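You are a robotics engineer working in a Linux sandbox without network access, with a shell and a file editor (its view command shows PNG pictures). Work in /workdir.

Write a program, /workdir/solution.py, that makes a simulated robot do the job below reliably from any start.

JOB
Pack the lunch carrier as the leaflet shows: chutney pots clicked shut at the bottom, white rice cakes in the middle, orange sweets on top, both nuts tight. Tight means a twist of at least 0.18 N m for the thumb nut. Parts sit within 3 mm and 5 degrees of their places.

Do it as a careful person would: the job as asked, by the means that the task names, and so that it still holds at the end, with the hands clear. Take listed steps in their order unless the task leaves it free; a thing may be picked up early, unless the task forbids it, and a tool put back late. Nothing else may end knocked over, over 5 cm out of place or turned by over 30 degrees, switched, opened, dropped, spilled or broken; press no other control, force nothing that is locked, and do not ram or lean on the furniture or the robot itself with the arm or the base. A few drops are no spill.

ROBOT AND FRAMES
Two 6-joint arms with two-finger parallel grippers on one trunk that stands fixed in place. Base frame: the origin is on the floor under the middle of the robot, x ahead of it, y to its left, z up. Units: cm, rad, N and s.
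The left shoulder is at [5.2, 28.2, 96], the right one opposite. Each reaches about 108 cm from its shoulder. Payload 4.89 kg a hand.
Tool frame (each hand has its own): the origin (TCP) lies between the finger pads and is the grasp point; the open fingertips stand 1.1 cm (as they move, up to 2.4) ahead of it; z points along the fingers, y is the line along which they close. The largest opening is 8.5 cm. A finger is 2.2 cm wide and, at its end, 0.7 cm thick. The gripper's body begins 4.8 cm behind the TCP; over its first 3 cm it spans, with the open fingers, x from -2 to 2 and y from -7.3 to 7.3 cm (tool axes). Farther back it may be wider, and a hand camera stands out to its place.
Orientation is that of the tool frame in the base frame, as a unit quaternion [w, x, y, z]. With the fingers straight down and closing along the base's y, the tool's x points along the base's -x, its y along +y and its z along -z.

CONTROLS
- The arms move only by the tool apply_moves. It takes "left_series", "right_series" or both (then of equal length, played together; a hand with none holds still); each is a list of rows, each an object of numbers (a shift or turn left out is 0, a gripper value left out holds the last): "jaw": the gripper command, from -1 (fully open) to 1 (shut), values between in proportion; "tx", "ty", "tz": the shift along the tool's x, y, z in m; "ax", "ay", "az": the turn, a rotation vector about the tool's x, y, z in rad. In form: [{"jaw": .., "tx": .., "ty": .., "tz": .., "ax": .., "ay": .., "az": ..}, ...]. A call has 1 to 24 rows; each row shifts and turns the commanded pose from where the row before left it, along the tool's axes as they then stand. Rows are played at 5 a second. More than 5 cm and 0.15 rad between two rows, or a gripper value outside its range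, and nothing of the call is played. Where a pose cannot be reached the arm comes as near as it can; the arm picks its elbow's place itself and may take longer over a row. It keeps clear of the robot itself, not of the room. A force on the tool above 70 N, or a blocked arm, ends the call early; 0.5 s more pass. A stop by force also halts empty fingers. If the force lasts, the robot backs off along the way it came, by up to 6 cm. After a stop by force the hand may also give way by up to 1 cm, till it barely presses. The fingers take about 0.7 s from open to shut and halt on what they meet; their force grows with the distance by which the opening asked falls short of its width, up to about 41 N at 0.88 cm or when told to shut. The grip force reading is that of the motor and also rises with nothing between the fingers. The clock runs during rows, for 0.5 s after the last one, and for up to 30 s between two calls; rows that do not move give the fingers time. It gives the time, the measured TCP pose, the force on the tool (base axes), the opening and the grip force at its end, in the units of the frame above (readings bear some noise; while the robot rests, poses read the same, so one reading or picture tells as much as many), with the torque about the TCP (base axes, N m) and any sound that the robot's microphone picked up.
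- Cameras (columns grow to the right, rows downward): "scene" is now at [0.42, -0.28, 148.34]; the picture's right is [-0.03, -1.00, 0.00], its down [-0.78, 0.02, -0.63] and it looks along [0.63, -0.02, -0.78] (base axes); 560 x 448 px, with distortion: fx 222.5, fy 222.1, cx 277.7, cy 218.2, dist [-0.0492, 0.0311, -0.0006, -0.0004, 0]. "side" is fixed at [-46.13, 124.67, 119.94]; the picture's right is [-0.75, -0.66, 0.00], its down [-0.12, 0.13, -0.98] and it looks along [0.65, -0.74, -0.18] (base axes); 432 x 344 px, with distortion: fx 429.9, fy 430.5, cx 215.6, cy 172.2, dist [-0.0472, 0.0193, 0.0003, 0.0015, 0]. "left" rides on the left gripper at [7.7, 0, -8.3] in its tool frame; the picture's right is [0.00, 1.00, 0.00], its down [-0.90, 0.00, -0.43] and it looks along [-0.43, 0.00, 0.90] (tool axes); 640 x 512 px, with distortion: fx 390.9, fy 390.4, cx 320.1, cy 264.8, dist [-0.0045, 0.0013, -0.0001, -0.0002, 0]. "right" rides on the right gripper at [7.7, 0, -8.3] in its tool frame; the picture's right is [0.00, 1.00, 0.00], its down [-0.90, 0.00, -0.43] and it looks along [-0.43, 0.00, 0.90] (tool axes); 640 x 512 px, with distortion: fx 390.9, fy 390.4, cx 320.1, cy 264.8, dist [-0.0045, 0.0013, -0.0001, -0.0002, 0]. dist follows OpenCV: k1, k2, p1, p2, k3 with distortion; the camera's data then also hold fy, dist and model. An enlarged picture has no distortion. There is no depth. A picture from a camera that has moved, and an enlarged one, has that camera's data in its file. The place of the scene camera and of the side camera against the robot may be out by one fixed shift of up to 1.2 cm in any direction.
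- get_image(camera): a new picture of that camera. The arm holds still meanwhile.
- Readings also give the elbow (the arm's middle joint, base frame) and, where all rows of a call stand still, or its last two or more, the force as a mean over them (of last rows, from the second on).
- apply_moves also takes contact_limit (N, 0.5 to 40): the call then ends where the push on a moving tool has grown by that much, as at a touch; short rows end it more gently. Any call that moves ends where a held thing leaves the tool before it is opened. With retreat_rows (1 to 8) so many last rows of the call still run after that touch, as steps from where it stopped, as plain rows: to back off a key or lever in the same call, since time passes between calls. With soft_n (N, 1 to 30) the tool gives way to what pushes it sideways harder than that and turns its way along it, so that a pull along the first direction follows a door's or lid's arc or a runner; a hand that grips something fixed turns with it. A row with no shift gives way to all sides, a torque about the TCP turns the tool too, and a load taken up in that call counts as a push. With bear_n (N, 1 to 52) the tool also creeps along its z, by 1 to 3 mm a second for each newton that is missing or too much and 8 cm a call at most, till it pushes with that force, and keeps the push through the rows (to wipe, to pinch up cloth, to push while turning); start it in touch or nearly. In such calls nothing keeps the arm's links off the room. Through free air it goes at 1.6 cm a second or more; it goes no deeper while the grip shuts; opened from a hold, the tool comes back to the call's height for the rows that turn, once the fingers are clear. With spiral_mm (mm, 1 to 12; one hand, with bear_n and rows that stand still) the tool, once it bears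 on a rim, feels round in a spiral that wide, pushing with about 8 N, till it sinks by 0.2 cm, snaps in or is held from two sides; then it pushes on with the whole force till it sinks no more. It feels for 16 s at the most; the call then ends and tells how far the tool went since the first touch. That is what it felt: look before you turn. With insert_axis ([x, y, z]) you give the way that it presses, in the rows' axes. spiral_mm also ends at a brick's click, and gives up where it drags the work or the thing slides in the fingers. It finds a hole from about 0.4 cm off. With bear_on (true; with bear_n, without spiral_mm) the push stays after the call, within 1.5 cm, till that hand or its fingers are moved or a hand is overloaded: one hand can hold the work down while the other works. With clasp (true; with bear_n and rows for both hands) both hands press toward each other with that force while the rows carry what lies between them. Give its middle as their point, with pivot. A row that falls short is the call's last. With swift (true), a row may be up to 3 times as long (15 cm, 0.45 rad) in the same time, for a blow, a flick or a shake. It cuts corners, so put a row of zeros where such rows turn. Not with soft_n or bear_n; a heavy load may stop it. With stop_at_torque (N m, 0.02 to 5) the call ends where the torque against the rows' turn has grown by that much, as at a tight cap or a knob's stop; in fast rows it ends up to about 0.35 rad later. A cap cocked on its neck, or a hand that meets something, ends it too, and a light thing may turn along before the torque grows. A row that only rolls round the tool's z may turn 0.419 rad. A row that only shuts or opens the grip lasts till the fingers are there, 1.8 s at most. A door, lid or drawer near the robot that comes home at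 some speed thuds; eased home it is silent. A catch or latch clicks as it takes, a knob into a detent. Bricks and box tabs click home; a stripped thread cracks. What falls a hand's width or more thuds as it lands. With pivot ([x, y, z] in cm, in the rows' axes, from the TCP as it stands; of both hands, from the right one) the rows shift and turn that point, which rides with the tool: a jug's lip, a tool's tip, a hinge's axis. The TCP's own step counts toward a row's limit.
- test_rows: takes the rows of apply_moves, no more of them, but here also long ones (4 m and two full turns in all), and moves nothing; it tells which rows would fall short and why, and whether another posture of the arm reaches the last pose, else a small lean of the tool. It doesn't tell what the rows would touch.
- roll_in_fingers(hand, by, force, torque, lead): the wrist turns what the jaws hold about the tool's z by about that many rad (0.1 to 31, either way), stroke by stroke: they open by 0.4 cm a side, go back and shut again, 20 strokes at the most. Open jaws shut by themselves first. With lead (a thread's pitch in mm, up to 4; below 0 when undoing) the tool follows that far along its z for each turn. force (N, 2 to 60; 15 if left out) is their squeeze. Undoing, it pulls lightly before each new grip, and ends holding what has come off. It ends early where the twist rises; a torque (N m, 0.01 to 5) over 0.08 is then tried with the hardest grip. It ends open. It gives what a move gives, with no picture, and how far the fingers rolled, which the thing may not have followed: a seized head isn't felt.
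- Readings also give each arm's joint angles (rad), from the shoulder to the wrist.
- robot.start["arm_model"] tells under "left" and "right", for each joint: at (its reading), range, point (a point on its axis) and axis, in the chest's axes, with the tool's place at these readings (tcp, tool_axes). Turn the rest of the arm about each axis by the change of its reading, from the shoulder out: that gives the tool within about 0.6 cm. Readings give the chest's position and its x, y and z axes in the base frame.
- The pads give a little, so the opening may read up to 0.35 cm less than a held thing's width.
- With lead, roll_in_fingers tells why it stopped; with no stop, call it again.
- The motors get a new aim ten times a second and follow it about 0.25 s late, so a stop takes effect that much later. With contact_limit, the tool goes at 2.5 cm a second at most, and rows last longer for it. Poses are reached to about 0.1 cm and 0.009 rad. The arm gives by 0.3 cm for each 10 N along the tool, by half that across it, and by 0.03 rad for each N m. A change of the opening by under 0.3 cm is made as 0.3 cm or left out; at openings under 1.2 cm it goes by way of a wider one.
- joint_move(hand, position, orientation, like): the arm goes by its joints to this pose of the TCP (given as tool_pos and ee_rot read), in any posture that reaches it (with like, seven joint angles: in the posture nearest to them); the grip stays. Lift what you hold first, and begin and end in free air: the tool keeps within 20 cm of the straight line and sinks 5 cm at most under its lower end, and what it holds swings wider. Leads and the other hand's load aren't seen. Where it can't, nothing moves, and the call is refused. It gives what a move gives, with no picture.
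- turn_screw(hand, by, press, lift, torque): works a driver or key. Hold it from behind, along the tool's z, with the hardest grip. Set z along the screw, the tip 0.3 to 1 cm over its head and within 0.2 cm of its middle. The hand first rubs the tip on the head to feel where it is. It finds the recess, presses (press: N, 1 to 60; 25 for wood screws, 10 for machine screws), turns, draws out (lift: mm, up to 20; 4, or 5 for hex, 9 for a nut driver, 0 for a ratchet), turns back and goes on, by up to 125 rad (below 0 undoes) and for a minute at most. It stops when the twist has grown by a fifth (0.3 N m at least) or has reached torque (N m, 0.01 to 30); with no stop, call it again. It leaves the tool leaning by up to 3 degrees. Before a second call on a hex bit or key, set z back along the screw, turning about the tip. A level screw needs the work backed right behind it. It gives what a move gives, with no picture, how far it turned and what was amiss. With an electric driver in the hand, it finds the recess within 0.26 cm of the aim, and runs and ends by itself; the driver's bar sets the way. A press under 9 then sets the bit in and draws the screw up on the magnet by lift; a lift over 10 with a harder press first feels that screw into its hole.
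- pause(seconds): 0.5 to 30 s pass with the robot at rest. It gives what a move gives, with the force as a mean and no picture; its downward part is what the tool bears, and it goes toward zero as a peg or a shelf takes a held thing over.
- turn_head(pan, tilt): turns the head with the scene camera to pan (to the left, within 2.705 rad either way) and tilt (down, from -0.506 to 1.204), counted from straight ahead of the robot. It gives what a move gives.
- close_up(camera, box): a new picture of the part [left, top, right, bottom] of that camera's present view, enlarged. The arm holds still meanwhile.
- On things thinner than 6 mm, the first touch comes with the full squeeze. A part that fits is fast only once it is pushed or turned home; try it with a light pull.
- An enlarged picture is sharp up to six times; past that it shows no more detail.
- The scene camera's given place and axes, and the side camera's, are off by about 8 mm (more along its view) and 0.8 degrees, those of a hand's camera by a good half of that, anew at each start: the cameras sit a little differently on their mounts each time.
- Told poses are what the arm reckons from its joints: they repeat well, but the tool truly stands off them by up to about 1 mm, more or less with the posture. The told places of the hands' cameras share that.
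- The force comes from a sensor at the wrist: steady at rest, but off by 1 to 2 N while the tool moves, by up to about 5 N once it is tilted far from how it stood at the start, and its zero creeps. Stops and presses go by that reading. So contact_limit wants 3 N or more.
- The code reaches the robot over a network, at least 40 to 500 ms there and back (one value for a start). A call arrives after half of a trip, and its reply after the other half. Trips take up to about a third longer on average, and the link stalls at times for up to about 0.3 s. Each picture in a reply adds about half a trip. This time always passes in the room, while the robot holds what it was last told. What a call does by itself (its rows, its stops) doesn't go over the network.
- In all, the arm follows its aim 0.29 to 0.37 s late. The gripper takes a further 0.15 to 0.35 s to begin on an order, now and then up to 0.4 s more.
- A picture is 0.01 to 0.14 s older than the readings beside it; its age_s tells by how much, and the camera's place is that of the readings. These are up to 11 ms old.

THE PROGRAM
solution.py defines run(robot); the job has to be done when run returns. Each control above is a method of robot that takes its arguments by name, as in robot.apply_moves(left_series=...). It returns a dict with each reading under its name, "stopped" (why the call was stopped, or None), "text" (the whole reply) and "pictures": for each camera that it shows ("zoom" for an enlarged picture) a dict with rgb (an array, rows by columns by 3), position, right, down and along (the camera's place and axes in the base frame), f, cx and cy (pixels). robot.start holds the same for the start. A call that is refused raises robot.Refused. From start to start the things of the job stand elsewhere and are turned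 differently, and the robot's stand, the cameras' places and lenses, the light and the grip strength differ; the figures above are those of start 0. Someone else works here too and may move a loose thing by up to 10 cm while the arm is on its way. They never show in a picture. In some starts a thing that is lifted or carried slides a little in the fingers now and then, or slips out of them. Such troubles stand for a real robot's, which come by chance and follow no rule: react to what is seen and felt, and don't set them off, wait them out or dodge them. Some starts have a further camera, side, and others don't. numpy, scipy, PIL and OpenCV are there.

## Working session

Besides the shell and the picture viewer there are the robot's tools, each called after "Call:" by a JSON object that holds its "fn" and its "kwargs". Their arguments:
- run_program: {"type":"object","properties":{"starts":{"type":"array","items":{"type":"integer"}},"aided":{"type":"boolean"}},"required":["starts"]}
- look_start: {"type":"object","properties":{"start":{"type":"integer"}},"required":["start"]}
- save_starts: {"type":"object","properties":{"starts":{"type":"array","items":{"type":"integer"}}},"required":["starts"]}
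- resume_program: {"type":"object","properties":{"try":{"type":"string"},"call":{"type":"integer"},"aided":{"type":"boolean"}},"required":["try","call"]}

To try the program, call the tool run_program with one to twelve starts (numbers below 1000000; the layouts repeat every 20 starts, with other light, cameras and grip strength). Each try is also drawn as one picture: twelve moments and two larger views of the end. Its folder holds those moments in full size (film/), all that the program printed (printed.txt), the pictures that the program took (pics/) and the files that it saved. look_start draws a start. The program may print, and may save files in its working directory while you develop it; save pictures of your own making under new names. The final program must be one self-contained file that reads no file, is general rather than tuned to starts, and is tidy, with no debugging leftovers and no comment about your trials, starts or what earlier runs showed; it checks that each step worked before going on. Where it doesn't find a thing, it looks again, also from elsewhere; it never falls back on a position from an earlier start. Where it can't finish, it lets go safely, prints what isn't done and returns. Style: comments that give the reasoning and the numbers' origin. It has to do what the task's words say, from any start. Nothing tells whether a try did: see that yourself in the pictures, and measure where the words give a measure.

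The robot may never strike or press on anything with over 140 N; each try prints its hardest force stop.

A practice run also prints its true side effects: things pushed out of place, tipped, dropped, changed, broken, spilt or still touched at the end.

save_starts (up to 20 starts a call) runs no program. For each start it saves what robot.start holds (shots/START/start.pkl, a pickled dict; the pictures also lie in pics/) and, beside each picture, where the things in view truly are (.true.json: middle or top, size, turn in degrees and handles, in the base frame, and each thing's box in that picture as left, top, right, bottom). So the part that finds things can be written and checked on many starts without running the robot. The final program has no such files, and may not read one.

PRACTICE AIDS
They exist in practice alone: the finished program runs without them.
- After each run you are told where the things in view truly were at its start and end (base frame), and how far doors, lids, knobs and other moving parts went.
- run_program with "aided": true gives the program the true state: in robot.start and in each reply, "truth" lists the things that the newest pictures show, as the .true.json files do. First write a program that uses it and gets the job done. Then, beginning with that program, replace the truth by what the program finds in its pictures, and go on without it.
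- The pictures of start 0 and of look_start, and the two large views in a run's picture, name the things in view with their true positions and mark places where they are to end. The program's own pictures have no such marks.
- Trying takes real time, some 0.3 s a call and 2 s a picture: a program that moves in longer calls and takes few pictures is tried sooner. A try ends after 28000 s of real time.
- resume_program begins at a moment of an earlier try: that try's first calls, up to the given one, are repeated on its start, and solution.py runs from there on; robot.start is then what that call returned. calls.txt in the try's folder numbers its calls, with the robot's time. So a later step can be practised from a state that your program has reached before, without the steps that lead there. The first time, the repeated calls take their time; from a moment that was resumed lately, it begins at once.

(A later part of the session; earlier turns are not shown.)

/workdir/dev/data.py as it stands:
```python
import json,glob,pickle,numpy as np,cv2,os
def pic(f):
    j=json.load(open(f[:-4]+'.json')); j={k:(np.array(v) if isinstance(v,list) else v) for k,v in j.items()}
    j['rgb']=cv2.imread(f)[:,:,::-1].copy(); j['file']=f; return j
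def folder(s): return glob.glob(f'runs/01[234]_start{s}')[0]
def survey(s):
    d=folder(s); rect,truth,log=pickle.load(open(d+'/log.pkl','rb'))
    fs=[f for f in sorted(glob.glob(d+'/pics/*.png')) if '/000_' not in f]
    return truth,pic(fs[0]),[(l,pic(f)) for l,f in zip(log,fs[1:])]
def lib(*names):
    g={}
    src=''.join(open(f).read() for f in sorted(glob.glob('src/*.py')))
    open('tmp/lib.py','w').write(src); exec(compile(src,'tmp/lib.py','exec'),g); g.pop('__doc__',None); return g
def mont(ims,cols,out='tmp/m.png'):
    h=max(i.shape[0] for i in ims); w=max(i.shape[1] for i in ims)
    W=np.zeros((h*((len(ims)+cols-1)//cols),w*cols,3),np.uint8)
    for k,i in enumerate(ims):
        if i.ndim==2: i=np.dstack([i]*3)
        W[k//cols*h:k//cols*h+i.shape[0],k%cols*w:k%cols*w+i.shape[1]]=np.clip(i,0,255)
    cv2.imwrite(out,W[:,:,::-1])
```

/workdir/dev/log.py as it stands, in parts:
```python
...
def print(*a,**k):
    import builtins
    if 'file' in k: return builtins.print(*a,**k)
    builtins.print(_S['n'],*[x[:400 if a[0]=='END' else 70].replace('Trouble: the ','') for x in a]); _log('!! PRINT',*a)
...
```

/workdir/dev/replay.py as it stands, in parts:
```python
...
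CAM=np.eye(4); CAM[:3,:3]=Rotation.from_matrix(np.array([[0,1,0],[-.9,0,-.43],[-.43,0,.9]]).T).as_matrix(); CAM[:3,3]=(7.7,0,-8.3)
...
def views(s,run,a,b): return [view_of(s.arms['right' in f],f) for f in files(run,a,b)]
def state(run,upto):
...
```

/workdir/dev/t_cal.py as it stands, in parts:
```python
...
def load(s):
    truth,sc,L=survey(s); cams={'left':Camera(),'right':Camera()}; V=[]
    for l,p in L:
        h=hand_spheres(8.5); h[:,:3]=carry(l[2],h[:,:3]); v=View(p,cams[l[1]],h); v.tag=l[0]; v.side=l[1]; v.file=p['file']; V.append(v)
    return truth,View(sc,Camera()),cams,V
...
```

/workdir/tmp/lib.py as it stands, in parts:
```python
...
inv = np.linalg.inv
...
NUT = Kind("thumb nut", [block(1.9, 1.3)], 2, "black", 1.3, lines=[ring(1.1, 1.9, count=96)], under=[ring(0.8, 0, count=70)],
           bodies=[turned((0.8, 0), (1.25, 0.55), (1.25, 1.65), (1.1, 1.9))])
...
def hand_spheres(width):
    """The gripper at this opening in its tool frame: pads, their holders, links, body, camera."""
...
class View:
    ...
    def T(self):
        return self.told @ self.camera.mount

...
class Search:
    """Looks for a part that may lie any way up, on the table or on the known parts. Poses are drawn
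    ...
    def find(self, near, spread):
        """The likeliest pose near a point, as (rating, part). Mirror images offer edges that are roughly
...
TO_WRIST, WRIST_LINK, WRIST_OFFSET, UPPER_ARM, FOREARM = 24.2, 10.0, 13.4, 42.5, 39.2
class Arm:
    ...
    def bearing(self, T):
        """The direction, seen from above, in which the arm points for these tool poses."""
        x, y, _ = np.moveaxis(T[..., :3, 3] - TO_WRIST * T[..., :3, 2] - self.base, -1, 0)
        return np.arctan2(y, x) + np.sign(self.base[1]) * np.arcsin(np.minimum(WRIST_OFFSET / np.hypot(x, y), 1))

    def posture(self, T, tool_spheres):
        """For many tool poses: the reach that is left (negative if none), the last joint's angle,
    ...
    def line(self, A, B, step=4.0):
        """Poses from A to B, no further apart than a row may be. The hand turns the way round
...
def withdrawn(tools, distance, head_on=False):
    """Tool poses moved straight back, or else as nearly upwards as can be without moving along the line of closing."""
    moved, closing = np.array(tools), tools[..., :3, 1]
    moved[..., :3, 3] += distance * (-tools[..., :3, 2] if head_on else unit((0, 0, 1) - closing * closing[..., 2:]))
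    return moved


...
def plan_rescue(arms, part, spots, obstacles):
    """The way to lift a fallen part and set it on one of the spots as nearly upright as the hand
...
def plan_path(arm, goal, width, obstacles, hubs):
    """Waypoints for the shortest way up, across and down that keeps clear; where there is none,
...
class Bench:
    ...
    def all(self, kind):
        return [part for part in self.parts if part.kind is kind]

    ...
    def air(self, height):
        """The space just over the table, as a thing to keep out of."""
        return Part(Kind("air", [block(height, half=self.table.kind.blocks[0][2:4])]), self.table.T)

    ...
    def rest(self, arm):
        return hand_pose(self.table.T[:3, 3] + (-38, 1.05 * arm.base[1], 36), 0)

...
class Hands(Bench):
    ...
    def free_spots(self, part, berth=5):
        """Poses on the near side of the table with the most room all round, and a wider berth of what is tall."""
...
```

Call:
{"fn": "run_program", "kwargs": {"starts": [149,152,153,154,155,156,157,158,159,160,161,162]}}

```text
start 149: the program ran to its end; ended at 1766 s after 906 calls; force stops 0; side effects: none; picture: runs/071_start149/film.png
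truly, at the start (base frame, cm): carrier frame middle [70.8, -5.0, 81.5], turned -52.0 degrees; lunch tin middle [57.5, -18.3, 76.2], turned 151.0 degrees; lunch tin middle [44.5, -0.9, 76.2], turned -48.0 degrees; lunch tin middle [56.4, 9.7, 76.2], turned -42.0 degrees; carrier lid middle [95.6, -19.4, 75.2], turned -43.0 degrees; carrier handle middle [75.8, 4.2, 76.6], turned -42.0 degrees; chutney pot middle [71.5, -29.2, 75.7], turned 142.0 degrees; rice cake middle [77.8, -34.1, 75.6], turned 142.0 degrees; sweet ball middle [79.7, -44.4, 75.6], turned -107.0 degrees; chutney pot middle [75.1, -21.5, 75.7], turned -146.0 degrees; rice cake middle [82.7, -27.7, 75.6], turned 142.0 degrees; sweet ball middle [88.9, -32.6, 76.0], turned 142.0 degrees; pot lid middle [85.1, -11.0, 74.6], turned 129.0 degrees; thumb nut middle [70.2, 24.7, 74.9], turned -12.0 degrees; pot lid middle [87.4, -3.5, 74.6], turned -139.0 degrees; thumb nut middle [65.3, 15.7, 74.9], turned 126.0 degrees
truly, at the end (base frame, cm): carrier frame middle [70.9, -5.0, 81.5], turned -53.0 degrees; lunch tin middle [70.9, -5.0, 80.9], turned 127.0 degrees; lunch tin middle [70.9, -5.0, 76.8], turned -52.0 degrees; lunch tin middle [70.8, -5.0, 85.0], turned -53.0 degrees; carrier lid middle [70.9, -5.0, 88.0], turned -53.0 degrees; carrier handle middle [71.0, -5.1, 90.2], turned -53.0 degrees; chutney pot middle [73.4, -3.1, 76.3], turned 180.0 degrees; rice cake middle [73.3, -3.1, 80.3], turned 160.0 degrees; sweet ball middle [68.5, -6.7, 84.8], turned -119.0 degrees; chutney pot middle [68.5, -6.7, 76.3], turned -68.0 degrees; rice cake middle [68.6, -6.8, 80.3], turned 168.0 degrees; pot lid middle [73.4, -3.1, 77.4], turned -131.0 degrees; thumb nut middle [66.4, 0.9, 88.9], turned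 -49.0 degrees; thumb nut middle [75.4, -10.9, 88.9], turned 18.0 degrees; light switch rocker middle [69.6, 48.4, 119.3], turned to 7.0 degrees (shut -7.0, open 7.0)
truly, parts that move: light switch rocker turns from -7 (shut) to 7 (open) degrees: 7 at the start, 7 to 7 on the way, 7 at the end
Trouble: the handle has slipped out.
The carrier is packed.

start 152: the program ran to its end; ended at 1509 s after 913 calls; force stops 0; side effects: none; picture: runs/071_start152/film.png
truly, at the start (base frame, cm): carrier frame middle [63.5, -3.3, 81.5], turned -55.0 degrees; lunch tin middle [52.9, -16.5, 76.2], turned -50.0 degrees; lunch tin middle [39.0, -3.0, 76.2], turned -46.0 degrees; lunch tin middle [51.8, 12.8, 76.2], turned 135.0 degrees; carrier lid middle [89.1, -19.8, 75.2], turned -45.0 degrees; carrier handle middle [72.6, 1.7, 76.6], turned -44.0 degrees; chutney pot middle [65.1, -26.7, 75.7], turned -81.0 degrees; rice cake middle [72.1, -33.6, 75.6], turned 135.0 degrees; sweet ball middle [77.6, -39.2, 76.0], turned 135.0 degrees; chutney pot middle [73.6, -20.0, 75.7], turned -73.0 degrees; rice cake middle [77.7, -28.0, 75.6], turned 135.0 degrees; sweet ball middle [86.4, -33.1, 76.0], turned -95.0 degrees; pot lid middle [76.0, -13.1, 74.6], turned 135.0 degrees; thumb nut middle [68.0, 27.4, 74.9], turned -173.0 degrees; pot lid middle [82.2, -8.7, 74.6], turned 124.0 degrees; thumb nut middle [57.6, 25.8, 74.9], turned 127.0 degrees
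truly, at the end (base frame, cm): carrier frame middle [63.5, -3.3, 81.5], turned -55.0 degrees; lunch tin middle [63.5, -3.3, 76.8], turned -55.0 degrees; lunch tin middle [63.5, -3.3, 80.9], turned -55.0 degrees; lunch tin middle [63.5, -3.3, 85.0], turned 125.0 degrees; carrier lid middle [63.5, -3.3, 88.0], turned -56.0 degrees; carrier handle middle [63.5, -3.3, 90.2], turned -55.0 degrees; chutney pot middle [66.0, -1.6, 76.3], turned -6.0 degrees; rice cake middle [60.9, -5.1, 80.3], turned 122.0 degrees; sweet ball middle [65.9, -1.7, 84.8], turned 179.0 degrees; chutney pot middle [61.0, -5.0, 76.3], turned 2.0 degrees; rice cake middle [66.0, -1.6, 80.3], turned 162.0 degrees; sweet ball middle [61.0, -5.0, 84.8], turned 0.0 degrees; pot lid middle [66.0, -1.6, 77.4], turned 130.0 degrees; thumb nut middle [59.3, 2.8, 88.9], turned 93.0 degrees; pot lid middle [61.0, -5.0, 77.4], turned 89.0 degrees; thumb nut middle [67.8, -9.4, 88.9], turned 52.0 degrees
Trouble: the fingers missed the rice cake.
The carrier is packed.

start 153: the program ran to its end; ended at 1620 s after 827 calls; force stops 0; side effects: none; picture: runs/071_start153/film.png
truly, at the start (base frame, cm): carrier frame middle [67.9, 13.2, 81.5], turned -51.0 degrees; lunch tin middle [54.5, 4.8, 76.2], turned -52.0 degrees; lunch tin middle [40.0, 17.0, 76.2], turned 31.0 degrees; lunch tin middle [54.4, 27.6, 76.2], turned -45.0 degrees; carrier lid middle [93.1, -3.4, 75.2], turned -48.0 degrees; carrier handle middle [76.5, 20.7, 76.6], turned -45.0 degrees; chutney pot middle [68.3, -10.6, 75.7], turned 17.0 degrees; rice cake middle [73.1, -15.1, 75.6], turned 133.0 degrees; sweet ball middle [80.4, -22.1, 76.0], turned -170.0 degrees; chutney pot middle [73.5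, -3.9, 75.7], turned 133.0 degrees; rice cake middle [78.9, -9.6, 75.6], turned 133.0 degrees; sweet ball middle [84.3, -15.4, 76.0], turned 133.0 degrees; pot lid middle [78.7, 4.7, 74.6], turned 130.0 degrees; thumb nut middle [69.4, 45.5, 74.9], turned -172.0 degrees; pot lid middle [85.2, 8.1, 74.6], turned 117.0 degrees; thumb nut middle [59.8, 36.5, 74.9], turned 23.0 degrees
truly, at the end (base frame, cm): carrier frame middle [67.9, 13.3, 81.5], turned -51.0 degrees; lunch tin middle [68.0, 13.3, 76.8], turned -51.0 degrees; lunch tin middle [68.0, 13.3, 80.9], turned -51.0 degrees; lunch tin middle [68.0, 13.4, 85.0], turned -51.0 degrees; carrier lid middle [67.9, 13.3, 88.0], turned -50.0 degrees; carrier handle middle [67.9, 13.3, 90.2], turned -51.0 degrees; chutney pot middle [65.6, 11.5, 76.3], turned 45.0 degrees; rice cake middle [70.3, 15.2, 80.3], turned 162.0 degrees; sweet ball middle [65.6, 11.5, 84.8], turned -81.0 degrees; chutney pot middle [70.3, 15.2, 76.3], turned -106.0 degrees; rice cake middle [65.6, 11.5, 80.3], turned 172.0 degrees; sweet ball middle [70.3, 15.2, 84.8], turned -108.0 degrees; thumb nut middle [63.2, 19.0, 88.9], turned 91.0 degrees; thumb nut middle [72.6, 7.5, 88.9], turned -63.0 degrees; light switch rocker middle [66.1, 66.1, 119.3], turned to 7.0 degrees (shut -7.0, open 7.0)
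truly, parts that move: light switch rocker turns from -7 (shut) to 7 (open) degrees: 7 at the start, 7 to 7 on the way, 7 at the end
Trouble: the chutney pot is not where it was.
The carrier is packed.

start 154: the program ran to its end; ended at 2771 s after 1260 calls; force stops 0; side effects: none; picture: runs/071_start154/film.png
truly, at the start (base frame, cm): carrier frame middle [64.1, 9.2, 81.5], turned -40.0 degrees; lunch tin middle [53.2, -2.1, 76.2], turned -43.0 degrees; lunch tin middle [37.4, 13.1, 76.2], turned -41.0 degrees; lunch tin middle [52.3, 27.0, 76.2], turned -54.0 degrees; carrier lid middle [88.6, -6.0, 75.2], turned -33.0 degrees; carrier handle middle [72.4, 18.9, 76.6], turned -43.0 degrees; chutney pot middle [61.6, -15.1, 75.7], turned -53.0 degrees; rice cake middle [68.8, -20.1, 75.6], turned 132.0 degrees; sweet ball middle [65.6, -27.0, 75.7], turned -76.0 degrees; chutney pot middle [69.9, -6.4, 75.7], turned 61.0 degrees; rice cake middle [74.7, -14.7, 75.6], turned 132.0 degrees; sweet ball middle [78.2, -22.2, 76.0], turned -33.0 degrees; pot lid middle [75.6, 0.7, 74.6], turned -132.0 degrees; thumb nut middle [60.7, 44.9, 74.9], turned 27.0 degrees; pot lid middle [81.3, 6.1, 74.6], turned -142.0 degrees; thumb nut middle [65.0, 41.2, 74.9], turned 114.0 degrees
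truly, at the end (base frame, cm): carrier frame middle [64.2, 9.3, 81.5], turned -40.0 degrees; lunch tin middle [64.2, 9.4, 76.8], turned -40.0 degrees; lunch tin middle [64.2, 9.3, 80.9], turned -40.0 degrees; lunch tin middle [64.2, 9.4, 85.0], turned -40.0 degrees; carrier lid middle [64.2, 9.4, 88.0], turned -40.0 degrees; carrier handle middle [64.2, 9.5, 90.2], turned -40.0 degrees; chutney pot middle [62.3, 7.2, 76.3], turned -12.0 degrees; rice cake middle [66.2, 11.7, 80.3], turned 153.0 degrees; sweet ball middle [62.3, 7.1, 84.8], turned -66.0 degrees; chutney pot middle [66.1, 11.7, 76.3], turned 71.0 degrees; rice cake middle [62.3, 7.2, 80.3], turned 112.0 degrees; sweet ball middle [66.1, 11.6, 84.8], turned 27.0 degrees; pot lid middle [62.3, 7.2, 77.4], turned -92.0 degrees; thumb nut middle [69.9, 4.6, 88.9], turned 157.0 degrees; pot lid middle [66.1, 11.7, 77.4], turned -131.0 degrees; thumb nut middle [58.5, 14.1, 88.9], turned -74.0 degrees
Trouble: the carrier lid has slipped out.
Trouble: the carrier lid does not go down.
Trouble: the thumb nut has slipped out.
Trouble: out of reach.
Trouble: out of reach.
Trouble: out of reach.
Trouble: out of reach.
Trouble: out of reach.
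Trouble: out of reach.
Trouble: out of reach.
The carrier is packed.

start 155: the program ran to its end; ended at 1608 s after 894 calls; force stops 0; side effects: none; picture: runs/071_start155/film.png
truly, at the start (base frame, cm): carrier frame middle [68.9, 1.5, 81.5], turned -44.0 degrees; lunch tin middle [57.1, -11.5, 76.2], turned -55.0 degrees; lunch tin middle [43.4, 3.2, 76.2], turned -50.0 degrees; lunch tin middle [54.4, 13.4, 76.2], turned -45.0 degrees; carrier lid middle [94.5, -17.9, 75.2], turned -46.0 degrees; carrier handle middle [76.2, 6.9, 76.6], turned -45.0 degrees; chutney pot middle [68.2, -24.7, 75.7], turned -145.0 degrees; rice cake middle [72.7, -31.8, 75.6], turned 135.0 degrees; sweet ball middle [77.2, -39.7, 76.0], turned 24.0 degrees; chutney pot middle [72.8, -20.6, 75.7], turned 135.0 degrees; rice cake middle [78.4, -26.2, 75.6], turned 135.0 degrees; sweet ball middle [85.4, -33.1, 76.0], turned -129.0 degrees; pot lid middle [81.1, -9.4, 74.6], turned 137.0 degrees; thumb nut middle [60.9, 32.3, 74.9], turned 127.0 degrees; pot lid middle [88.0, -6.0, 74.6], turned 134.0 degrees; thumb nut middle [59.2, 24.5, 74.9], turned 85.0 degrees
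truly, at the end (base frame, cm): carrier frame middle [69.0, 1.6, 81.5], turned -44.0 degrees; lunch tin middle [69.0, 1.6, 80.9], turned -44.0 degrees; lunch tin middle [69.0, 1.6, 76.8], turned -44.0 degrees; lunch tin middle [69.0, 1.6, 85.0], turned -44.0 degrees; carrier lid middle [69.0, 1.6, 88.0], turned -44.0 degrees; carrier handle middle [69.1, 1.7, 90.2], turned -44.0 degrees; chutney pot middle [71.1, 3.8, 76.3], turned -169.0 degrees; sweet ball middle [71.1, 3.8, 84.8], turned -33.0 degrees; pot lid middle [71.1, 3.8, 77.4], turned 173.0 degrees; thumb nut middle [74.4, -3.6, 88.9], turned 58.0 degrees; thumb nut middle [63.7, 6.7, 88.9], turned -13.0 degrees; light switch rocker middle [66.1, 51.9, 119.3], turned to 7.0 degrees (shut -7.0, open 7.0)
truly, parts that move: light switch rocker turns from -7 (shut) to 7 (open) degrees: 7 at the start, 7 to 7 on the way, 7 at the end
Trouble: the tin does not go down.
Trouble: the sweet has slipped out.
Trouble: the thumb nut has slipped out.
The carrier is packed.

start 156: the program ran to its end; ended at 1978 s after 924 calls; force stops 0; side effects: none; picture: runs/071_start156/film.png
truly, at the start (base frame, cm): carrier frame middle [67.4, -0.1, 81.5], turned -50.0 degrees; lunch tin middle [58.2, -13.3, 76.2], turned -45.0 degrees; lunch tin middle [43.1, 0.9, 76.2], turned 127.0 degrees; lunch tin middle [53.3, 14.0, 76.2], turned -48.0 degrees; carrier lid middle [94.3, -17.2, 75.2], turned -44.0 degrees; carrier handle middle [73.5, 7.6, 76.6], turned -48.0 degrees; chutney pot middle [67.8, -28.1, 75.7], turned -98.0 degrees; rice cake middle [74.6, -30.7, 75.6], turned 139.0 degrees; sweet ball middle [78.9, -37.4, 76.0], turned -38.0 degrees; chutney pot middle [74.9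, -16.9, 75.7], turned -8.0 degrees; rice cake middle [79.9, -24.7, 75.6], turned 139.0 degrees; sweet ball middle [88.1, -28.0, 76.0], turned 71.0 degrees; pot lid middle [79.7, -8.7, 74.6], turned 141.0 degrees; thumb nut middle [58.6, 26.1, 74.9], turned -136.0 degrees; pot lid middle [86.3, -3.6, 74.6], turned 151.0 degrees; thumb nut middle [68.9, 28.0, 74.9], turned 171.0 degrees
truly, at the end (base frame, cm): carrier frame middle [67.6, 0.0, 81.5], turned -50.0 degrees; lunch tin middle [67.6, 0.0, 76.8], turned -50.0 degrees; lunch tin middle [67.6, 0.0, 80.9], turned 130.0 degrees; lunch tin middle [67.7, 0.0, 85.0], turned -50.0 degrees; carrier lid middle [67.7, 0.1, 88.0], turned -50.0 degrees; carrier handle middle [67.6, 0.1, 90.2], turned -50.0 degrees; chutney pot middle [65.5, -1.8, 76.3], turned -17.0 degrees; rice cake middle [65.5, -1.8, 80.3], turned 99.0 degrees; sweet ball middle [65.3, -1.9, 84.8], turned -60.0 degrees; chutney pot middle [70.0, 2.0, 76.3], turned 72.0 degrees; rice cake middle [70.0, 1.9, 80.3], turned 159.0 degrees; sweet ball middle [69.8, 1.9, 84.8], turned 151.0 degrees; pot lid middle [70.0, 2.0, 77.4], turned 166.0 degrees; thumb nut middle [72.4, -5.7, 88.9], turned 152.0 degrees; pot lid middle [65.5, -1.8, 77.4], turned 161.0 degrees; thumb nut middle [62.9, 5.7, 88.9], turned -42.0 degrees
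Trouble: the tin does not go down.
Trouble: the tin is not where it was.
Trouble: the sweet has slipped out.
The carrier is packed.

start 157: the program ran to its end; ended at 1526 s after 851 calls; force stops 0; side effects: none; picture: runs/071_start157/film.png
truly, at the start (base frame, cm): carrier frame middle [77.1, -3.3, 81.5], turned -49.0 degrees; lunch tin middle [67.1, -15.8, 76.2], turned -54.0 degrees; lunch tin middle [53.0, -0.2, 76.2], turned -47.0 degrees; lunch tin middle [62.3, 11.7, 76.2], turned 139.0 degrees; carrier lid middle [102.6, -20.1, 75.2], turned -34.0 degrees; carrier handle middle [86.7, 4.3, 76.6], turned -40.0 degrees; chutney pot middle [78.7, -27.8, 75.7], turned -110.0 degrees; rice cake middle [83.1, -34.3, 75.6], turned 134.0 degrees; sweet ball middle [88.6, -39.9, 76.0], turned 134.0 degrees; chutney pot middle [83.2, -23.1, 75.7], turned 134.0 degrees; rice cake middle [88.8, -28.7, 75.6], turned 134.0 degrees; sweet ball middle [95.1, -36.6, 76.0], turned 115.0 degrees; pot lid middle [88.1, -11.9, 74.6], turned 142.0 degrees; thumb nut middle [71.0, 25.7, 74.9], turned 175.0 degrees; pot lid middle [95.5, -6.2, 74.6], turned 138.0 degrees; thumb nut middle [83.1, 26.1, 74.9], turned 79.0 degrees
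truly, at the end (base frame, cm): carrier frame middle [77.2, -3.2, 81.5], turned -49.0 degrees; lunch tin middle [77.2, -3.1, 76.8], turned -49.0 degrees; lunch tin middle [77.2, -3.2, 80.9], turned -49.0 degrees; lunch tin middle [77.3, -3.1, 85.0], turned 131.0 degrees; carrier lid middle [77.2, -3.1, 88.0], turned -49.0 degrees; carrier handle middle [77.1, -3.1, 90.2], turned -49.0 degrees; chutney pot middle [75.0, -5.0, 76.3], turned -49.0 degrees; rice cake middle [74.9, -5.1, 80.3], turned 175.0 degrees; sweet ball middle [79.4, -1.2, 84.8], turned -174.0 degrees; chutney pot middle [79.5, -1.0, 76.3], turned -174.0 degrees; rice cake middle [79.4, -1.2, 80.3], turned 166.0 degrees; sweet ball middle [75.0, -5.0, 84.8], turned -155.0 degrees; pot lid middle [79.5, -1.0, 77.4], turned 173.0 degrees; thumb nut middle [82.0, -8.8, 88.9], turned 107.0 degrees; pot lid middle [75.0, -5.0, 77.4], turned 140.0 degrees; thumb nut middle [72.3, 2.4, 88.9], turned 21.0 degrees
The carrier is packed.

start 158: the program ran to its end; ended at 1495 s after 816 calls; force stops 0; side effects: none; picture: runs/071_start158/film.png
truly, at the start (base frame, cm): carrier frame middle [72.3, -3.8, 81.5], turned -37.0 degrees; lunch tin middle [59.8, -15.4, 76.2], turned -50.0 degrees; lunch tin middle [41.9, -0.5, 76.2], turned -15.0 degrees; lunch tin middle [57.9, 9.1, 76.2], turned -45.0 degrees; carrier lid middle [95.6, -19.4, 75.2], turned -46.0 degrees; carrier handle middle [79.8, 3.4, 76.6], turned -45.0 degrees; chutney pot middle [71.0, -27.5, 75.7], turned 132.0 degrees; rice cake middle [76.4, -33.3, 75.6], turned 132.0 degrees; sweet ball middle [80.4, -40.4, 76.0], turned -32.0 degrees; chutney pot middle [76.9, -22.1, 75.7], turned 132.0 degrees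; rice cake middle [82.3, -27.9, 75.6], turned 132.0 degrees; sweet ball middle [88.7, -35.7, 76.0], turned 119.0 degrees; pot lid middle [83.6, -13.4, 74.6], turned 131.0 degrees; thumb nut middle [70.1, 24.0, 74.9], turned -51.0 degrees; pot lid middle [88.8, -8.4, 74.6], turned 131.0 degrees; thumb nut middle [68.5, 16.8, 74.9], turned 159.0 degrees
truly, at the end (base frame, cm): carrier frame middle [72.4, -3.8, 81.5], turned -37.0 degrees; lunch tin middle [72.5, -3.8, 76.8], turned -37.0 degrees; lunch tin middle [72.4, -3.8, 80.9], turned -37.0 degrees; lunch tin middle [72.4, -3.9, 85.0], turned -38.0 degrees; carrier lid middle [72.5, -3.8, 88.0], turned -37.0 degrees; carrier handle middle [72.5, -3.8, 90.2], turned -37.0 degrees; chutney pot middle [74.2, -1.3, 76.3], turned -165.0 degrees; rice cake middle [70.7, -6.1, 80.3], turned -178.0 degrees; sweet ball middle [74.3, -1.4, 84.8], turned -10.0 degrees; chutney pot middle [70.7, -6.2, 76.3], turned -164.0 degrees; rice cake middle [74.2, -1.4, 80.3], turned 175.0 degrees; sweet ball middle [70.6, -6.1, 84.8], turned -138.0 degrees; pot lid middle [74.2, -1.3, 77.4], turned 173.0 degrees; thumb nut middle [66.5, 0.7, 88.9], turned -129.0 degrees; pot lid middle [70.7, -6.2, 77.4], turned 114.0 degrees; thumb nut middle [78.3, -8.3, 88.9], turned 69.0 degrees
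The carrier is packed.

start 159: the program ran to its end; ended at 1287 s after 793 calls; force stops 0; side effects: none; picture: runs/071_start159/film.png
truly, at the start (base frame, cm): carrier frame middle [63.1, -4.1, 81.5], turned -46.0 degrees; lunch tin middle [53.2, -15.5, 76.2], turned -50.0 degrees; lunch tin middle [39.6, -0.7, 76.2], turned -40.0 degrees; lunch tin middle [50.7, 11.6, 76.2], turned -47.0 degrees; carrier lid middle [88.4, -19.0, 75.2], turned -49.0 degrees; carrier handle middle [70.2, 4.1, 76.6], turned -56.0 degrees; chutney pot middle [58.6, -32.2, 75.3], turned -6.0 degrees; rice cake middle [69.4, -32.6, 75.6], turned 132.0 degrees; sweet ball middle [75.4, -40.0, 76.0], turned -114.0 degrees; chutney pot middle [70.0, -21.4, 75.7], turned 132.0 degrees; rice cake middle [75.3, -27.3, 75.6], turned 132.0 degrees; sweet ball middle [82.2, -32.9, 76.0], turned 147.0 degrees; pot lid middle [76.0, -13.1, 74.6], turned 135.0 degrees; thumb nut middle [63.4, 24.2, 74.9], turned 152.0 degrees; pot lid middle [79.2, -6.6, 74.6], turned 157.0 degrees; thumb nut middle [65.3, 17.1, 74.9], turned 164.0 degrees
truly, at the end (base frame, cm): carrier frame middle [63.1, -4.1, 81.5], turned -47.0 degrees; lunch tin middle [63.1, -4.1, 76.8], turned -46.0 degrees; lunch tin middle [63.1, -4.1, 80.9], turned -47.0 degrees; lunch tin middle [63.0, -4.1, 85.0], turned -46.0 degrees; carrier lid middle [63.1, -4.1, 88.0], turned -47.0 degrees; carrier handle middle [63.1, -4.1, 90.2], turned -46.0 degrees; chutney pot middle [65.3, -2.0, 76.3], turned -2.0 degrees; rice cake middle [61.0, -6.2, 80.3], turned 174.0 degrees; sweet ball middle [65.2, -2.0, 84.8], turned -10.0 degrees; chutney pot middle [61.0, -6.1, 76.3], turned -174.0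 degrees; rice cake middle [65.2, -2.0, 80.3], turned 165.0 degrees; sweet ball middle [60.9, -6.1, 84.8], turned -169.0 degrees; thumb nut middle [68.2, -9.5, 88.9], turned 106.0 degrees; thumb nut middle [58.0, 1.2, 88.9], turned 122.0 degrees; light switch rocker middle [62.5, 48.4, 119.3], turned to 7.0 degrees (shut -7.0, open 7.0)
truly, parts that move: light switch rocker turns from -7 (shut) to 7 (open) degrees: 7 at the start, 7 to 7 on the way, 7 at the end
The carrier is packed.

start 160: the program ran to its end; ended at 1362 s after 784 calls; force stops 0; side effects: none; picture: runs/071_start160/film.png
truly, at the start (base frame, cm): carrier frame middle [72.5, -3.2, 81.5], turned -44.0 degrees; lunch tin middle [58.4, -14.7, 76.2], turned 44.0 degrees; lunch tin middle [45.0, -0.1, 76.2], turned -42.0 degrees; lunch tin middle [58.4, 11.1, 76.2], turned -41.0 degrees; carrier lid middle [96.8, -18.9, 75.2], turned -46.0 degrees; carrier handle middle [78.7, 4.2, 76.6], turned -43.0 degrees; chutney pot middle [75.0, -27.2, 75.7], turned -43.0 degrees; rice cake middle [77.8, -32.8, 75.6], turned 138.0 degrees; sweet ball middle [79.2, -43.6, 75.6], turned 32.0 degrees; chutney pot middle [77.4, -21.5, 75.7], turned 138.0 degrees; rice cake middle [83.2, -26.8, 75.6], turned 138.0 degrees; sweet ball middle [90.2, -32.8, 76.0], turned -122.0 degrees; pot lid middle [83.3, -13.0, 74.6], turned 128.0 degrees; thumb nut middle [66.0, 26.7, 74.9], turned -93.0 degrees; pot lid middle [88.9, -7.6, 74.6], turned 161.0 degrees; thumb nut middle [65.8, 18.8, 74.9], turned 71.0 degrees
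truly, at the end (base frame, cm): carrier frame middle [72.6, -3.1, 81.5], turned -45.0 degrees; lunch tin middle [72.6, -3.0, 76.8], turned -45.0 degrees; lunch tin middle [72.5, -3.0, 80.9], turned -45.0 degrees; lunch tin middle [72.5, -3.0, 85.0], turned -45.0 degrees; carrier lid middle [72.6, -3.1, 88.0], turned -45.0 degrees; carrier handle middle [72.6, -3.1, 90.2], turned -45.0 degrees; chutney pot middle [70.5, -5.2, 76.3], turned 52.0 degrees; rice cake middle [70.5, -5.1, 80.3], turned 174.0 degrees; sweet ball middle [70.5, -5.2, 84.8], turned 28.0 degrees; chutney pot middle [74.7, -0.9, 76.3], turned -97.0 degrees; rice cake middle [74.7, -0.9, 80.3], turned 174.0 degrees; sweet ball middle [74.7, -0.9, 84.8], turned -36.0 degrees; pot lid middle [74.7, -0.9, 77.4], turned 164.0 degrees; thumb nut middle [67.3, 2.1, 88.9], turned -179.0 degrees; pot lid middle [70.5, -5.2, 77.4], turned 126.0 degrees; thumb nut middle [77.8, -8.3, 88.9], turned -40.0 degrees
The carrier is packed.

start 161: the program ran to its end; ended at 1450 s after 810 calls; force stops 0; side effects: none; picture: runs/071_start161/film.png
truly, at the start (base frame, cm): carrier frame middle [71.9, -3.5, 81.5], turned -41.0 degrees; lunch tin middle [60.6, -15.0, 76.2], turned -41.0 degrees; lunch tin middle [44.8, 0.5, 76.2], turned -52.0 degrees; lunch tin middle [58.7, 11.0, 76.2], turned -52.0 degrees; carrier lid middle [95.3, -20.3, 75.2], turned -39.0 degrees; carrier handle middle [79.2, 3.6, 76.6], turned -52.0 degrees; chutney pot middle [71.4, -25.2, 75.7], turned 106.0 degrees; rice cake middle [75.9, -33.6, 75.6], turned 130.0 degrees; sweet ball middle [84.0, -37.0, 76.0], turned -160.0 degrees; chutney pot middle [79.0, -21.3, 75.7], turned -166.0 degrees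; rice cake middle [82.0, -28.5, 75.6], turned 130.0 degrees; sweet ball middle [93.6, -37.7, 75.6], turned 79.0 degrees; pot lid middle [82.1, -13.1, 74.6], turned 151.0 degrees; thumb nut middle [67.7, 20.3, 74.9], turned -21.0 degrees; pot lid middle [89.3, -7.4, 74.6], turned 137.0 degrees; thumb nut middle [70.3, 14.1, 74.9], turned 79.0 degrees
truly, at the end (base frame, cm): carrier frame middle [72.0, -3.5, 81.5], turned -41.0 degrees; lunch tin middle [72.0, -3.5, 76.8], turned -41.0 degrees; lunch tin middle [71.9, -3.4, 80.9], turned -41.0 degrees; lunch tin middle [71.9, -3.4, 85.0], turned -41.0 degrees; carrier lid middle [72.0, -3.5, 88.0], turned -41.0 degrees; carrier handle middle [72.1, -3.5, 90.2], turned -41.0 degrees; chutney pot middle [74.0, -1.1, 76.3], turned -154.0 degrees; rice cake middle [73.9, -1.0, 80.3], turned 169.0 degrees; sweet ball middle [73.9, -1.2, 84.8], turned -102.0 degrees; chutney pot middle [70.1, -5.7, 76.3], turned -157.0 degrees; rice cake middle [70.1, -5.6, 80.3], turned 128.0 degrees; thumb nut middle [77.6, -8.3, 88.9], turned -60.0 degrees; pot lid middle [70.1, -5.7, 77.4], turned 146.0 degrees; thumb nut middle [66.4, 1.3, 88.9], turned -49.0 degrees; light switch rocker middle [69.6, 48.4, 119.3], turned to 7.0 degrees (shut -7.0, open 7.0)
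truly, parts that move: light switch rocker turns from -7 (shut) to 7 (open) degrees: 7 at the start, 7 to 7 on the way, 7 at the end
The carrier is packed.

start 162: the program ran to its end; ended at 1821 s after 842 calls; force stops 0; side effects: none; picture: runs/071_start162/film.png
truly, at the start (base frame, cm): carrier frame middle [69.1, 6.7, 81.5], turned -43.0 degrees; lunch tin middle [55.4, -3.5, 76.2], turned 46.0 degrees; lunch tin middle [40.2, 9.8, 76.2], turned -14.0 degrees; lunch tin middle [57.5, 22.5, 76.2], turned -49.0 degrees; carrier lid middle [92.4, -8.2, 75.2], turned -47.0 degrees; carrier handle middle [76.4, 14.1, 76.6], turned -44.0 degrees; chutney pot middle [66.5, -17.6, 75.7], turned 21.0 degrees; rice cake middle [73.9, -22.8, 75.6], turned -38.0 degrees; sweet ball middle [82.9, -24.8, 76.0], turned -148.0 degrees; chutney pot middle [73.3, -12.9, 75.7], turned 140.0 degrees; rice cake middle [79.4, -18.0, 75.6], turned 140.0 degrees; sweet ball middle [62.5, -23.5, 75.6], turned -16.0 degrees; pot lid middle [79.4, -2.5, 74.6], turned 136.0 degrees; thumb nut middle [73.7, 40.3, 74.9], turned 163.0 degrees; pot lid middle [84.1, 3.4, 74.6], turned 137.0 degrees; thumb nut middle [72.3, 31.3, 74.9], turned 163.0 degrees
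truly, at the end (base frame, cm): carrier frame middle [69.2, 6.8, 81.5], turned -43.0 degrees; lunch tin middle [69.3, 6.9, 85.0], turned -43.0 degrees; lunch tin middle [69.2, 6.7, 76.8], turned -44.0 degrees; lunch tin middle [69.2, 6.8, 80.9], turned -44.0 degrees; carrier lid middle [69.2, 6.8, 88.0], turned -43.0 degrees; carrier handle middle [69.3, 6.9, 90.2], turned -43.0 degrees; chutney pot middle [67.2, 4.6, 76.3], turned 17.0 degrees; rice cake middle [71.3, 8.9, 80.3], turned -12.0 degrees; sweet ball middle [71.2, 9.0, 84.8], turned -102.0 degrees; chutney pot middle [71.1, 8.9, 76.3], turned -173.0 degrees; rice cake middle [67.2, 4.7, 80.3], turned 106.0 degrees; sweet ball middle [67.1, 4.8, 84.8], turned -19.0 degrees; pot lid middle [67.2, 4.6, 77.4], turned -168.0 degrees; thumb nut middle [63.8, 11.8, 88.9], turned 64.0 degrees; pot lid middle [71.1, 8.9, 77.4], turned 103.0 degrees; thumb nut middle [74.6, 1.7, 88.9], turned -9.0 degrees
Trouble: the tin is not where it was.
The carrier is packed.
```

```bash
cd /workdir; cat > tmp/v.py <<'E'
import numpy as np
D={149:"70.9 -5 -53|70.9 -5 70.9 -5 70.8 -5 70.9 -5 71 -5.1|73.4 -3.1 73.3 -3.1 68.5 -6.7 68.5 -6.7 68.6 -6.8 73.4 -3.1|66.4 .9 75.4 -10.9",
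152:"63.5 -3.3 -55|63.5 -3.3|66 -1.6 60.9 -5.1 65.9 -1.7 61 -5 66 -1.6 61 -5 66 -1.6 61 -5|59.3 2.8 67.8 -9.4",
153:"67.9 13.3 -51|68 13.3 68 13.3 68 13.4 67.9 13.3 67.9 13.3|65.6 11.5 70.3 15.2 65.6 11.5 70.3 15.2 65.6 11.5 70.3 15.2|63.2 19 72.6 7.5",
154:"64.2 9.3 -40|64.2 9.4 64.2 9.3 64.2 9.4 64.2 9.4 64.2 9.5|62.3 7.2 66.2 11.7 62.3 7.1 66.1 11.7 62.3 7.2 66.1 11.6 62.3 7.2 66.1 11.7|69.9 4.6 58.5 14.1",
155:"69 1.6 -44|69 1.6 69.1 1.7|71.1 3.8 71.1 3.8 71.1 3.8|74.4 -3.6 63.7 6.7",
156:"67.6 0 -50|67.6 0 67.6 0 67.7 0 67.7 .1 67.6 .1|65.5 -1.8 65.5 -1.8 65.3 -1.9 70 2 70 1.9 69.8 1.9 70 2 65.5 -1.8|72.4 -5.7 62.9 5.7",
157:"77.2 -3.2 -49|77.2 -3.1 77.2 -3.2 77.3 -3.1 77.2 -3.1 77.1 -3.1|75 -5 74.9 -5.1 79.4 -1.2 79.5 -1 79.4 -1.2 75 -5 79.5 -1 75 -5|82 -8.8 72.3 2.4",
158:"72.4 -3.8 -37|72.5 -3.8 72.4 -3.8 72.4 -3.9 72.5 -3.8 72.5 -3.8|74.2 -1.3 70.7 -6.1 74.3 -1.4 70.7 -6.2 74.2 -1.4 70.6 -6.1 74.2 -1.3 70.7 -6.2|66.5 .7 78.3 -8.3",
159:"63.1 -4.1 -47|63.1 -4.1 63 -4.1|65.3 -2 61 -6.2 65.2 -2 61 -6.1 65.2 -2 60.9 -6.1|68.2 -9.5 58 1.2",
160:"72.6 -3.1 -45|72.6 -3 72.5 -3 72.5 -3 72.6 -3.1 72.6 -3.1|70.5 -5.2 70.5 -5.1 70.5 -5.2 74.7 -.9 74.7 -.9 74.7 -.9 74.7 -.9 70.5 -5.2|67.3 2.1 77.8 -8.3",
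161:"72 -3.5 -41|72 -3.5 71.9 -3.4 71.9 -3.4 72 -3.5 72.1 -3.5|74 -1.1 73.9 -1 73.9 -1.2 70.1 -5.7 70.1 -5.6 70.1 -5.7|77.6 -8.3 66.4 1.3",
162:"69.2 6.8 -43|69.3 6.9 69.2 6.7 69.2 6.8 69.2 6.8 69.3 6.9|67.2 4.6 71.3 8.9 71.2 9 71.1 8.9 67.2 4.7 67.1 4.8 67.2 4.6 71.1 8.9|63.8 11.8 74.6 1.7"}
if __name__=='__main__':
  for s,t in D.items():
    f,*G=[np.array(x.split(),float) for x in t.split('|')]; o=[]
    for g,places in zip(G,([0],[3j,-3j],[7.4,-7.4])):
        z=(g[::2]+1j*g[1::2]-f[0]-1j*f[1])*np.exp(-1j*np.radians(f[2])); o.append('%d: %.1f'%(len(z),10*np.abs(z[:,None]-places).min(1).max()))
    print(s,'worst mm  discs',o[0],' contents',o[1],' nuts',o[2])
E
python3 tmp/v.py; ls runs/071_start154/pics/*.png | xargs -n1 basename | sort -n | sed 's/.png//;s/_left/L/;s/_right/R/;s/_scene/S/' | awk '$0+0>430' | tr '\n' ' '
```

```text
149 worst mm  discs 5: 1.4  contents 6: 1.4  nuts 2: 0.5
152 worst mm  discs 1: 0.0  contents 8: 1.6  nuts 2: 0.7
153 worst mm  discs 5: 1.4  contents 6: 0.9  nuts 2: 0.7
154 worst mm  discs 5: 2.0  contents 8: 2.0  nuts 2: 0.6
155 worst mm  discs 2: 1.4  contents 3: 0.4  nuts 2: 1.0
156 worst mm  discs 5: 1.4  contents 8: 2.4  nuts 2: 0.6
157 worst mm  discs 5: 1.4  contents 8: 2.3  nuts 2: 0.6
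158 worst mm  discs 5: 1.0  contents 8: 1.4  nuts 2: 0.5
159 worst mm  discs 2: 1.0  contents 6: 1.1  nuts 2: 1.2
160 worst mm  discs 5: 1.4  contents 8: 1.2  nuts 2: 0.7
161 worst mm  discs 5: 1.4  contents 6: 2.5  nuts 2: 0.6
162 worst mm  discs 5: 1.4  contents 8: 2.0  nuts 2: 0.5
432R 438R 441R 442R 447R 457R 460R 465R 472L 475L 477L 479L 483R 485R 487R 489R 492R 494R 496R 498R 500R 503R 509R 513R 514R 519R 525R 533L 535L 537L 539L 544R 546R 548R 550R 552R 556R 563R 566R 567R 572R 581R 586L 592L 595L 596L 600L 610L 613L 618L 626L 628L 630L 632L 635R 637R 639R 641R 644L 646L 648L 651L 653L 657L 674L 677L 679L 681L 683L 691L 693L 695L 697L 702R 704R 706R 708R 711L 713L 715L 717L 719L 728L 730L 732L 734L 738R 740R 742R 744R 747L 749L 751L 753L 756L 764L 766L 768L 770L 774R 776R 778R 780R 783L 786L 788L 790L 792L 800L 802L 804L 806L 810R 812R 814R 816R 820L 822L 824L 826L 828L 836L 838L 840L 842L 846R 848R 850R 852R 856L 858L 860L 862L 864L 872L 874L 876L 878L 882R 884R 886R 888R 892L 894L 896L 898L 900L 908L 910L 912L 914L 918R 920R 922R 924R 928L 930L 932L 934L 936L 941R 959L 961L 963L 965L 968L 973R 978R 982R 983R 988R 998R 1010L 1113R 1118L 1124L 1128L 1129L 1134L 1143L 1157L 1259R 1271L 1308L 
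```

View /workdir/runs/071_start154/film.png

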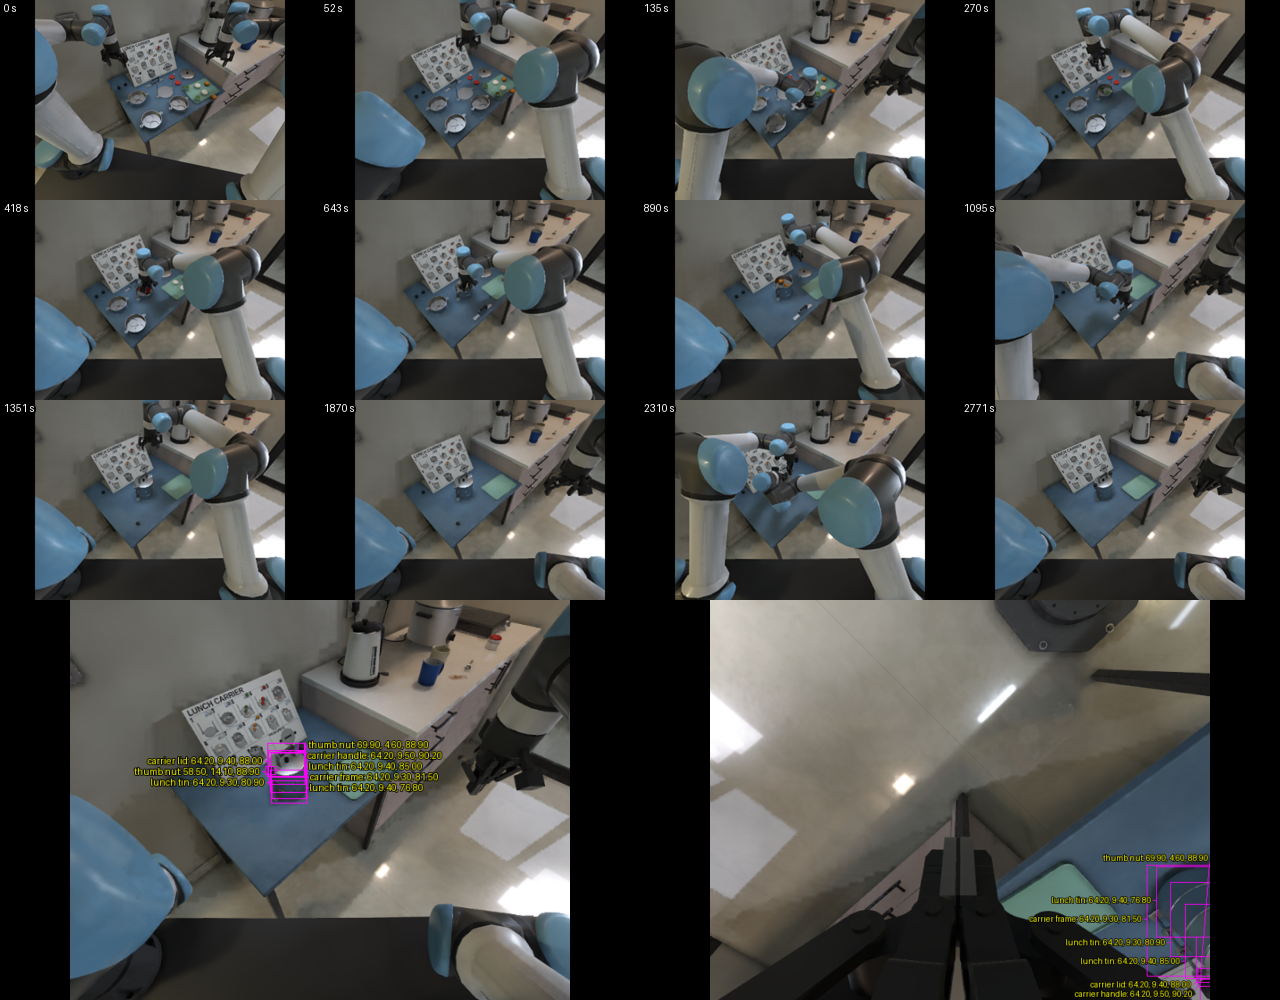

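```bash
cd /workdir && cat > tmp/t11.py <<'E'
import sys; sys.path.insert(0,'dev')
from replay import *
run='071_start154'; s=state(run,13)
s.parts.remove(min(s.all(NUT),key=lambda n:n.T[1,3]))
V=views(s,run,747,753); A=sum(np.eye(3)-np.outer(v.T[:3,2],v.T[:3,2]) for v in V); near=np.linalg.solve(A,sum((np.eye(3)-np.outer(v.T[:3,2],v.T[:3,2]))@v.T[:3,3] for v in V))
r,p=Search(NUT,V,s.parts,s.table).find(near,1); s.parts.append(p); print(r,p.middle,p.T[:3,2],s.arms[0].base)
for k in range(10):
    c,arm,grip,grasp,goal=plan_rescue(s.arms,p,s.free_spots(p),s.obstacles); T=withdrawn(p.T@grasp,5)
    w=T[:3,3]-TO_WRIST*T[:3,2]; sp,roll,mid,rad=arm.posture(T[None],hand_spheres(3))
    arm.aim=views(s,run,756,756)[0].told@inv(CAM) if arm.side=='left' else s.rest(arm)
    hubs=s.table.T[:3,3]+[(-22,.2*arm.base[1],32),(-18,.65*arm.base[1],32)]
    way=[arm.aim]+plan_path(arm,T,3,s.obstacles+[s.air(3.5)],hubs); P=np.array([X for a,b in zip(way,way[1:]) for X in arm.line(a,b,3)]); S=arm.posture(P,hand_spheres(3))
    print(arm.side,'%.1f'%c,'z',T[:3,2],'wrist',w.round(0),'stretch %.0f min %.0f roll %.2f bearing %.2f'%(81.7-sp[0],81.7-S[0].max(),roll[0],arm.bearing(T)),'end',mid[0,-5].round(0))
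E
OMP_NUM_THREADS=1 python3 tmp/t11.py 2>&1 | cut -c1-200 &
python3 - <<'E'
import glob,json,os
for run in ('070_start140','071_start155','071_start156'):
    F=sorted(glob.glob(f'/workdir/runs/{run}/pics/*.json'),key=lambda p:int(os.path.basename(p).split('_')[0])); F=[f for f in F if '/000_' not in f]
    C=[l.split() for l in open(f'/workdir/runs/{run}/calls.txt')]; g=[i for i,c in enumerate(C) if c[3]=='get_image']
    Z=[json.load(open(f))['position'] for f in F]
    for k in range(25,len(F)-2):
        if 98.5<Z[k][2]<100.2 and 103.5<Z[k-1][2]<105.5 and 103.5<Z[k-2][2]<105.5 and Z[k-3][2]<88:
            print(run,os.path.basename(F[k]),Z[k],'next z',Z[k+1][2],[round(float(C[i][1])-float(C[i-1][1]),1) for i in range(g[k]+1,g[k+1])])
E
wait
```

```text
070_start140 296_left.json [62.73, -1.85, 99.27] next z 110.05 [1.3, 1.1, 1.1, 3.9, 2.2, 1.3, 1.9, 4.2, 2.0]
070_start140 387_left.json [62.71, -1.98, 99.32] next z 92.5 [1.3, 1.1, 1.1, 2.1, 5.3]
070_start140 443_left.json [62.81, -1.98, 99.28] next z 110.08 [1.3, 1.1, 1.1, 2.3, 2.6, 1.3, 1.9, 4.1, 1.9]
071_start155 098_left.json [59.0, 2.69, 99.1] next z 110.15 [1.4, 5.5, 2.3, 1.3, 2.0, 3.7, 1.9]
071_start155 268_left.json [59.13, 2.74, 99.14] next z 110.0 [1.5, 1.1, 3.9, 2.3, 1.4, 1.9, 4.0, 1.9]
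071_start155 361_left.json [59.15, 2.8, 99.19] next z 92.4 [1.4, 1.1, 1.2, 1.4, 5.2]
071_start155 417_left.json [59.13, 2.71, 99.19] next z 110.0 [1.3, 1.2, 1.1, 2.3, 2.5, 1.4, 1.9, 3.7, 1.8]
071_start156 272_left.json [57.93, 2.21, 99.19] next z 92.25 [1.8, 1.5, 1.4, 1.7, 5.4]
071_start156 328_left.json [57.84, 2.21, 99.23] next z 110.09 [1.9, 4.2, 2.6, 1.7, 2.2, 4.0, 2.0]
071_start156 452_left.json [57.71, 2.0, 99.23] next z 110.06 [1.8, 1.4, 1.5, 2.6, 3.1, 1.6, 2.3, 4.2, 2.0]
0.40735059943116686 [38.46 11.98 75.24] [-0.87  0.49  0.02] [ 6.02 41.99 96.  ]
right 5.5 z [ 0.66 -0.35 -0.66] wrist [21. 21. 98.] stretch 53 min 41 roll -1.46 bearing 1.13 end [29.  6. 98.]
right 5.3 z [ 0.66 -0.35 -0.66] wrist [21. 21. 98.] stretch 53 min 41 roll -1.46 bearing 1.13 end [29.  6. 98.]
right 4.5 z [ 0.61 -0.45 -0.66] wrist [23. 24. 98.] stretch 57 min 34 roll 1.67 bearing 1.13 end [ 31.  10. 100.]
right 5.6 z [ 0.61 -0.45 -0.66] wrist [23. 24. 98.] stretch 57 min 34 roll 1.67 bearing 1.13 end [ 31.  10. 100.]
right 4.5 z [ 0.66 -0.35 -0.66] wrist [21. 21. 98.] stretch 53 min 41 roll -1.46 bearing 1.13 end [29.  6. 98.]
right 5.0 z [ 0.61 -0.45 -0.66] wrist [23. 24. 98.] stretch 57 min 41 roll -1.48 bearing 1.13 end [ 31.  10. 100.]
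right 5.9 z [ 0.66 -0.35 -0.66] wrist [21. 21. 98.] stretch 53 min 33 roll 1.68 bearing 1.13 end [29.  6. 98.]
right 6.6 z [ 0.49 -0.4  -0.77] wrist [ 26.  23. 101.] stretch 57 min 35 roll 1.59 bearing 1.08 end [ 33.   8. 102.]
right 5.5 z [ 0.66 -0.35 -0.66] wrist [21. 21. 98.] stretch 53 min 41 roll -1.46 bearing 1.13 end [29.  6. 98.]
right 5.2 z [ 0.66 -0.35 -0.66] wrist [21. 21. 98.] stretch 53 min 41 roll -1.46 bearing 1.13 end [29.  6. 98.]
```

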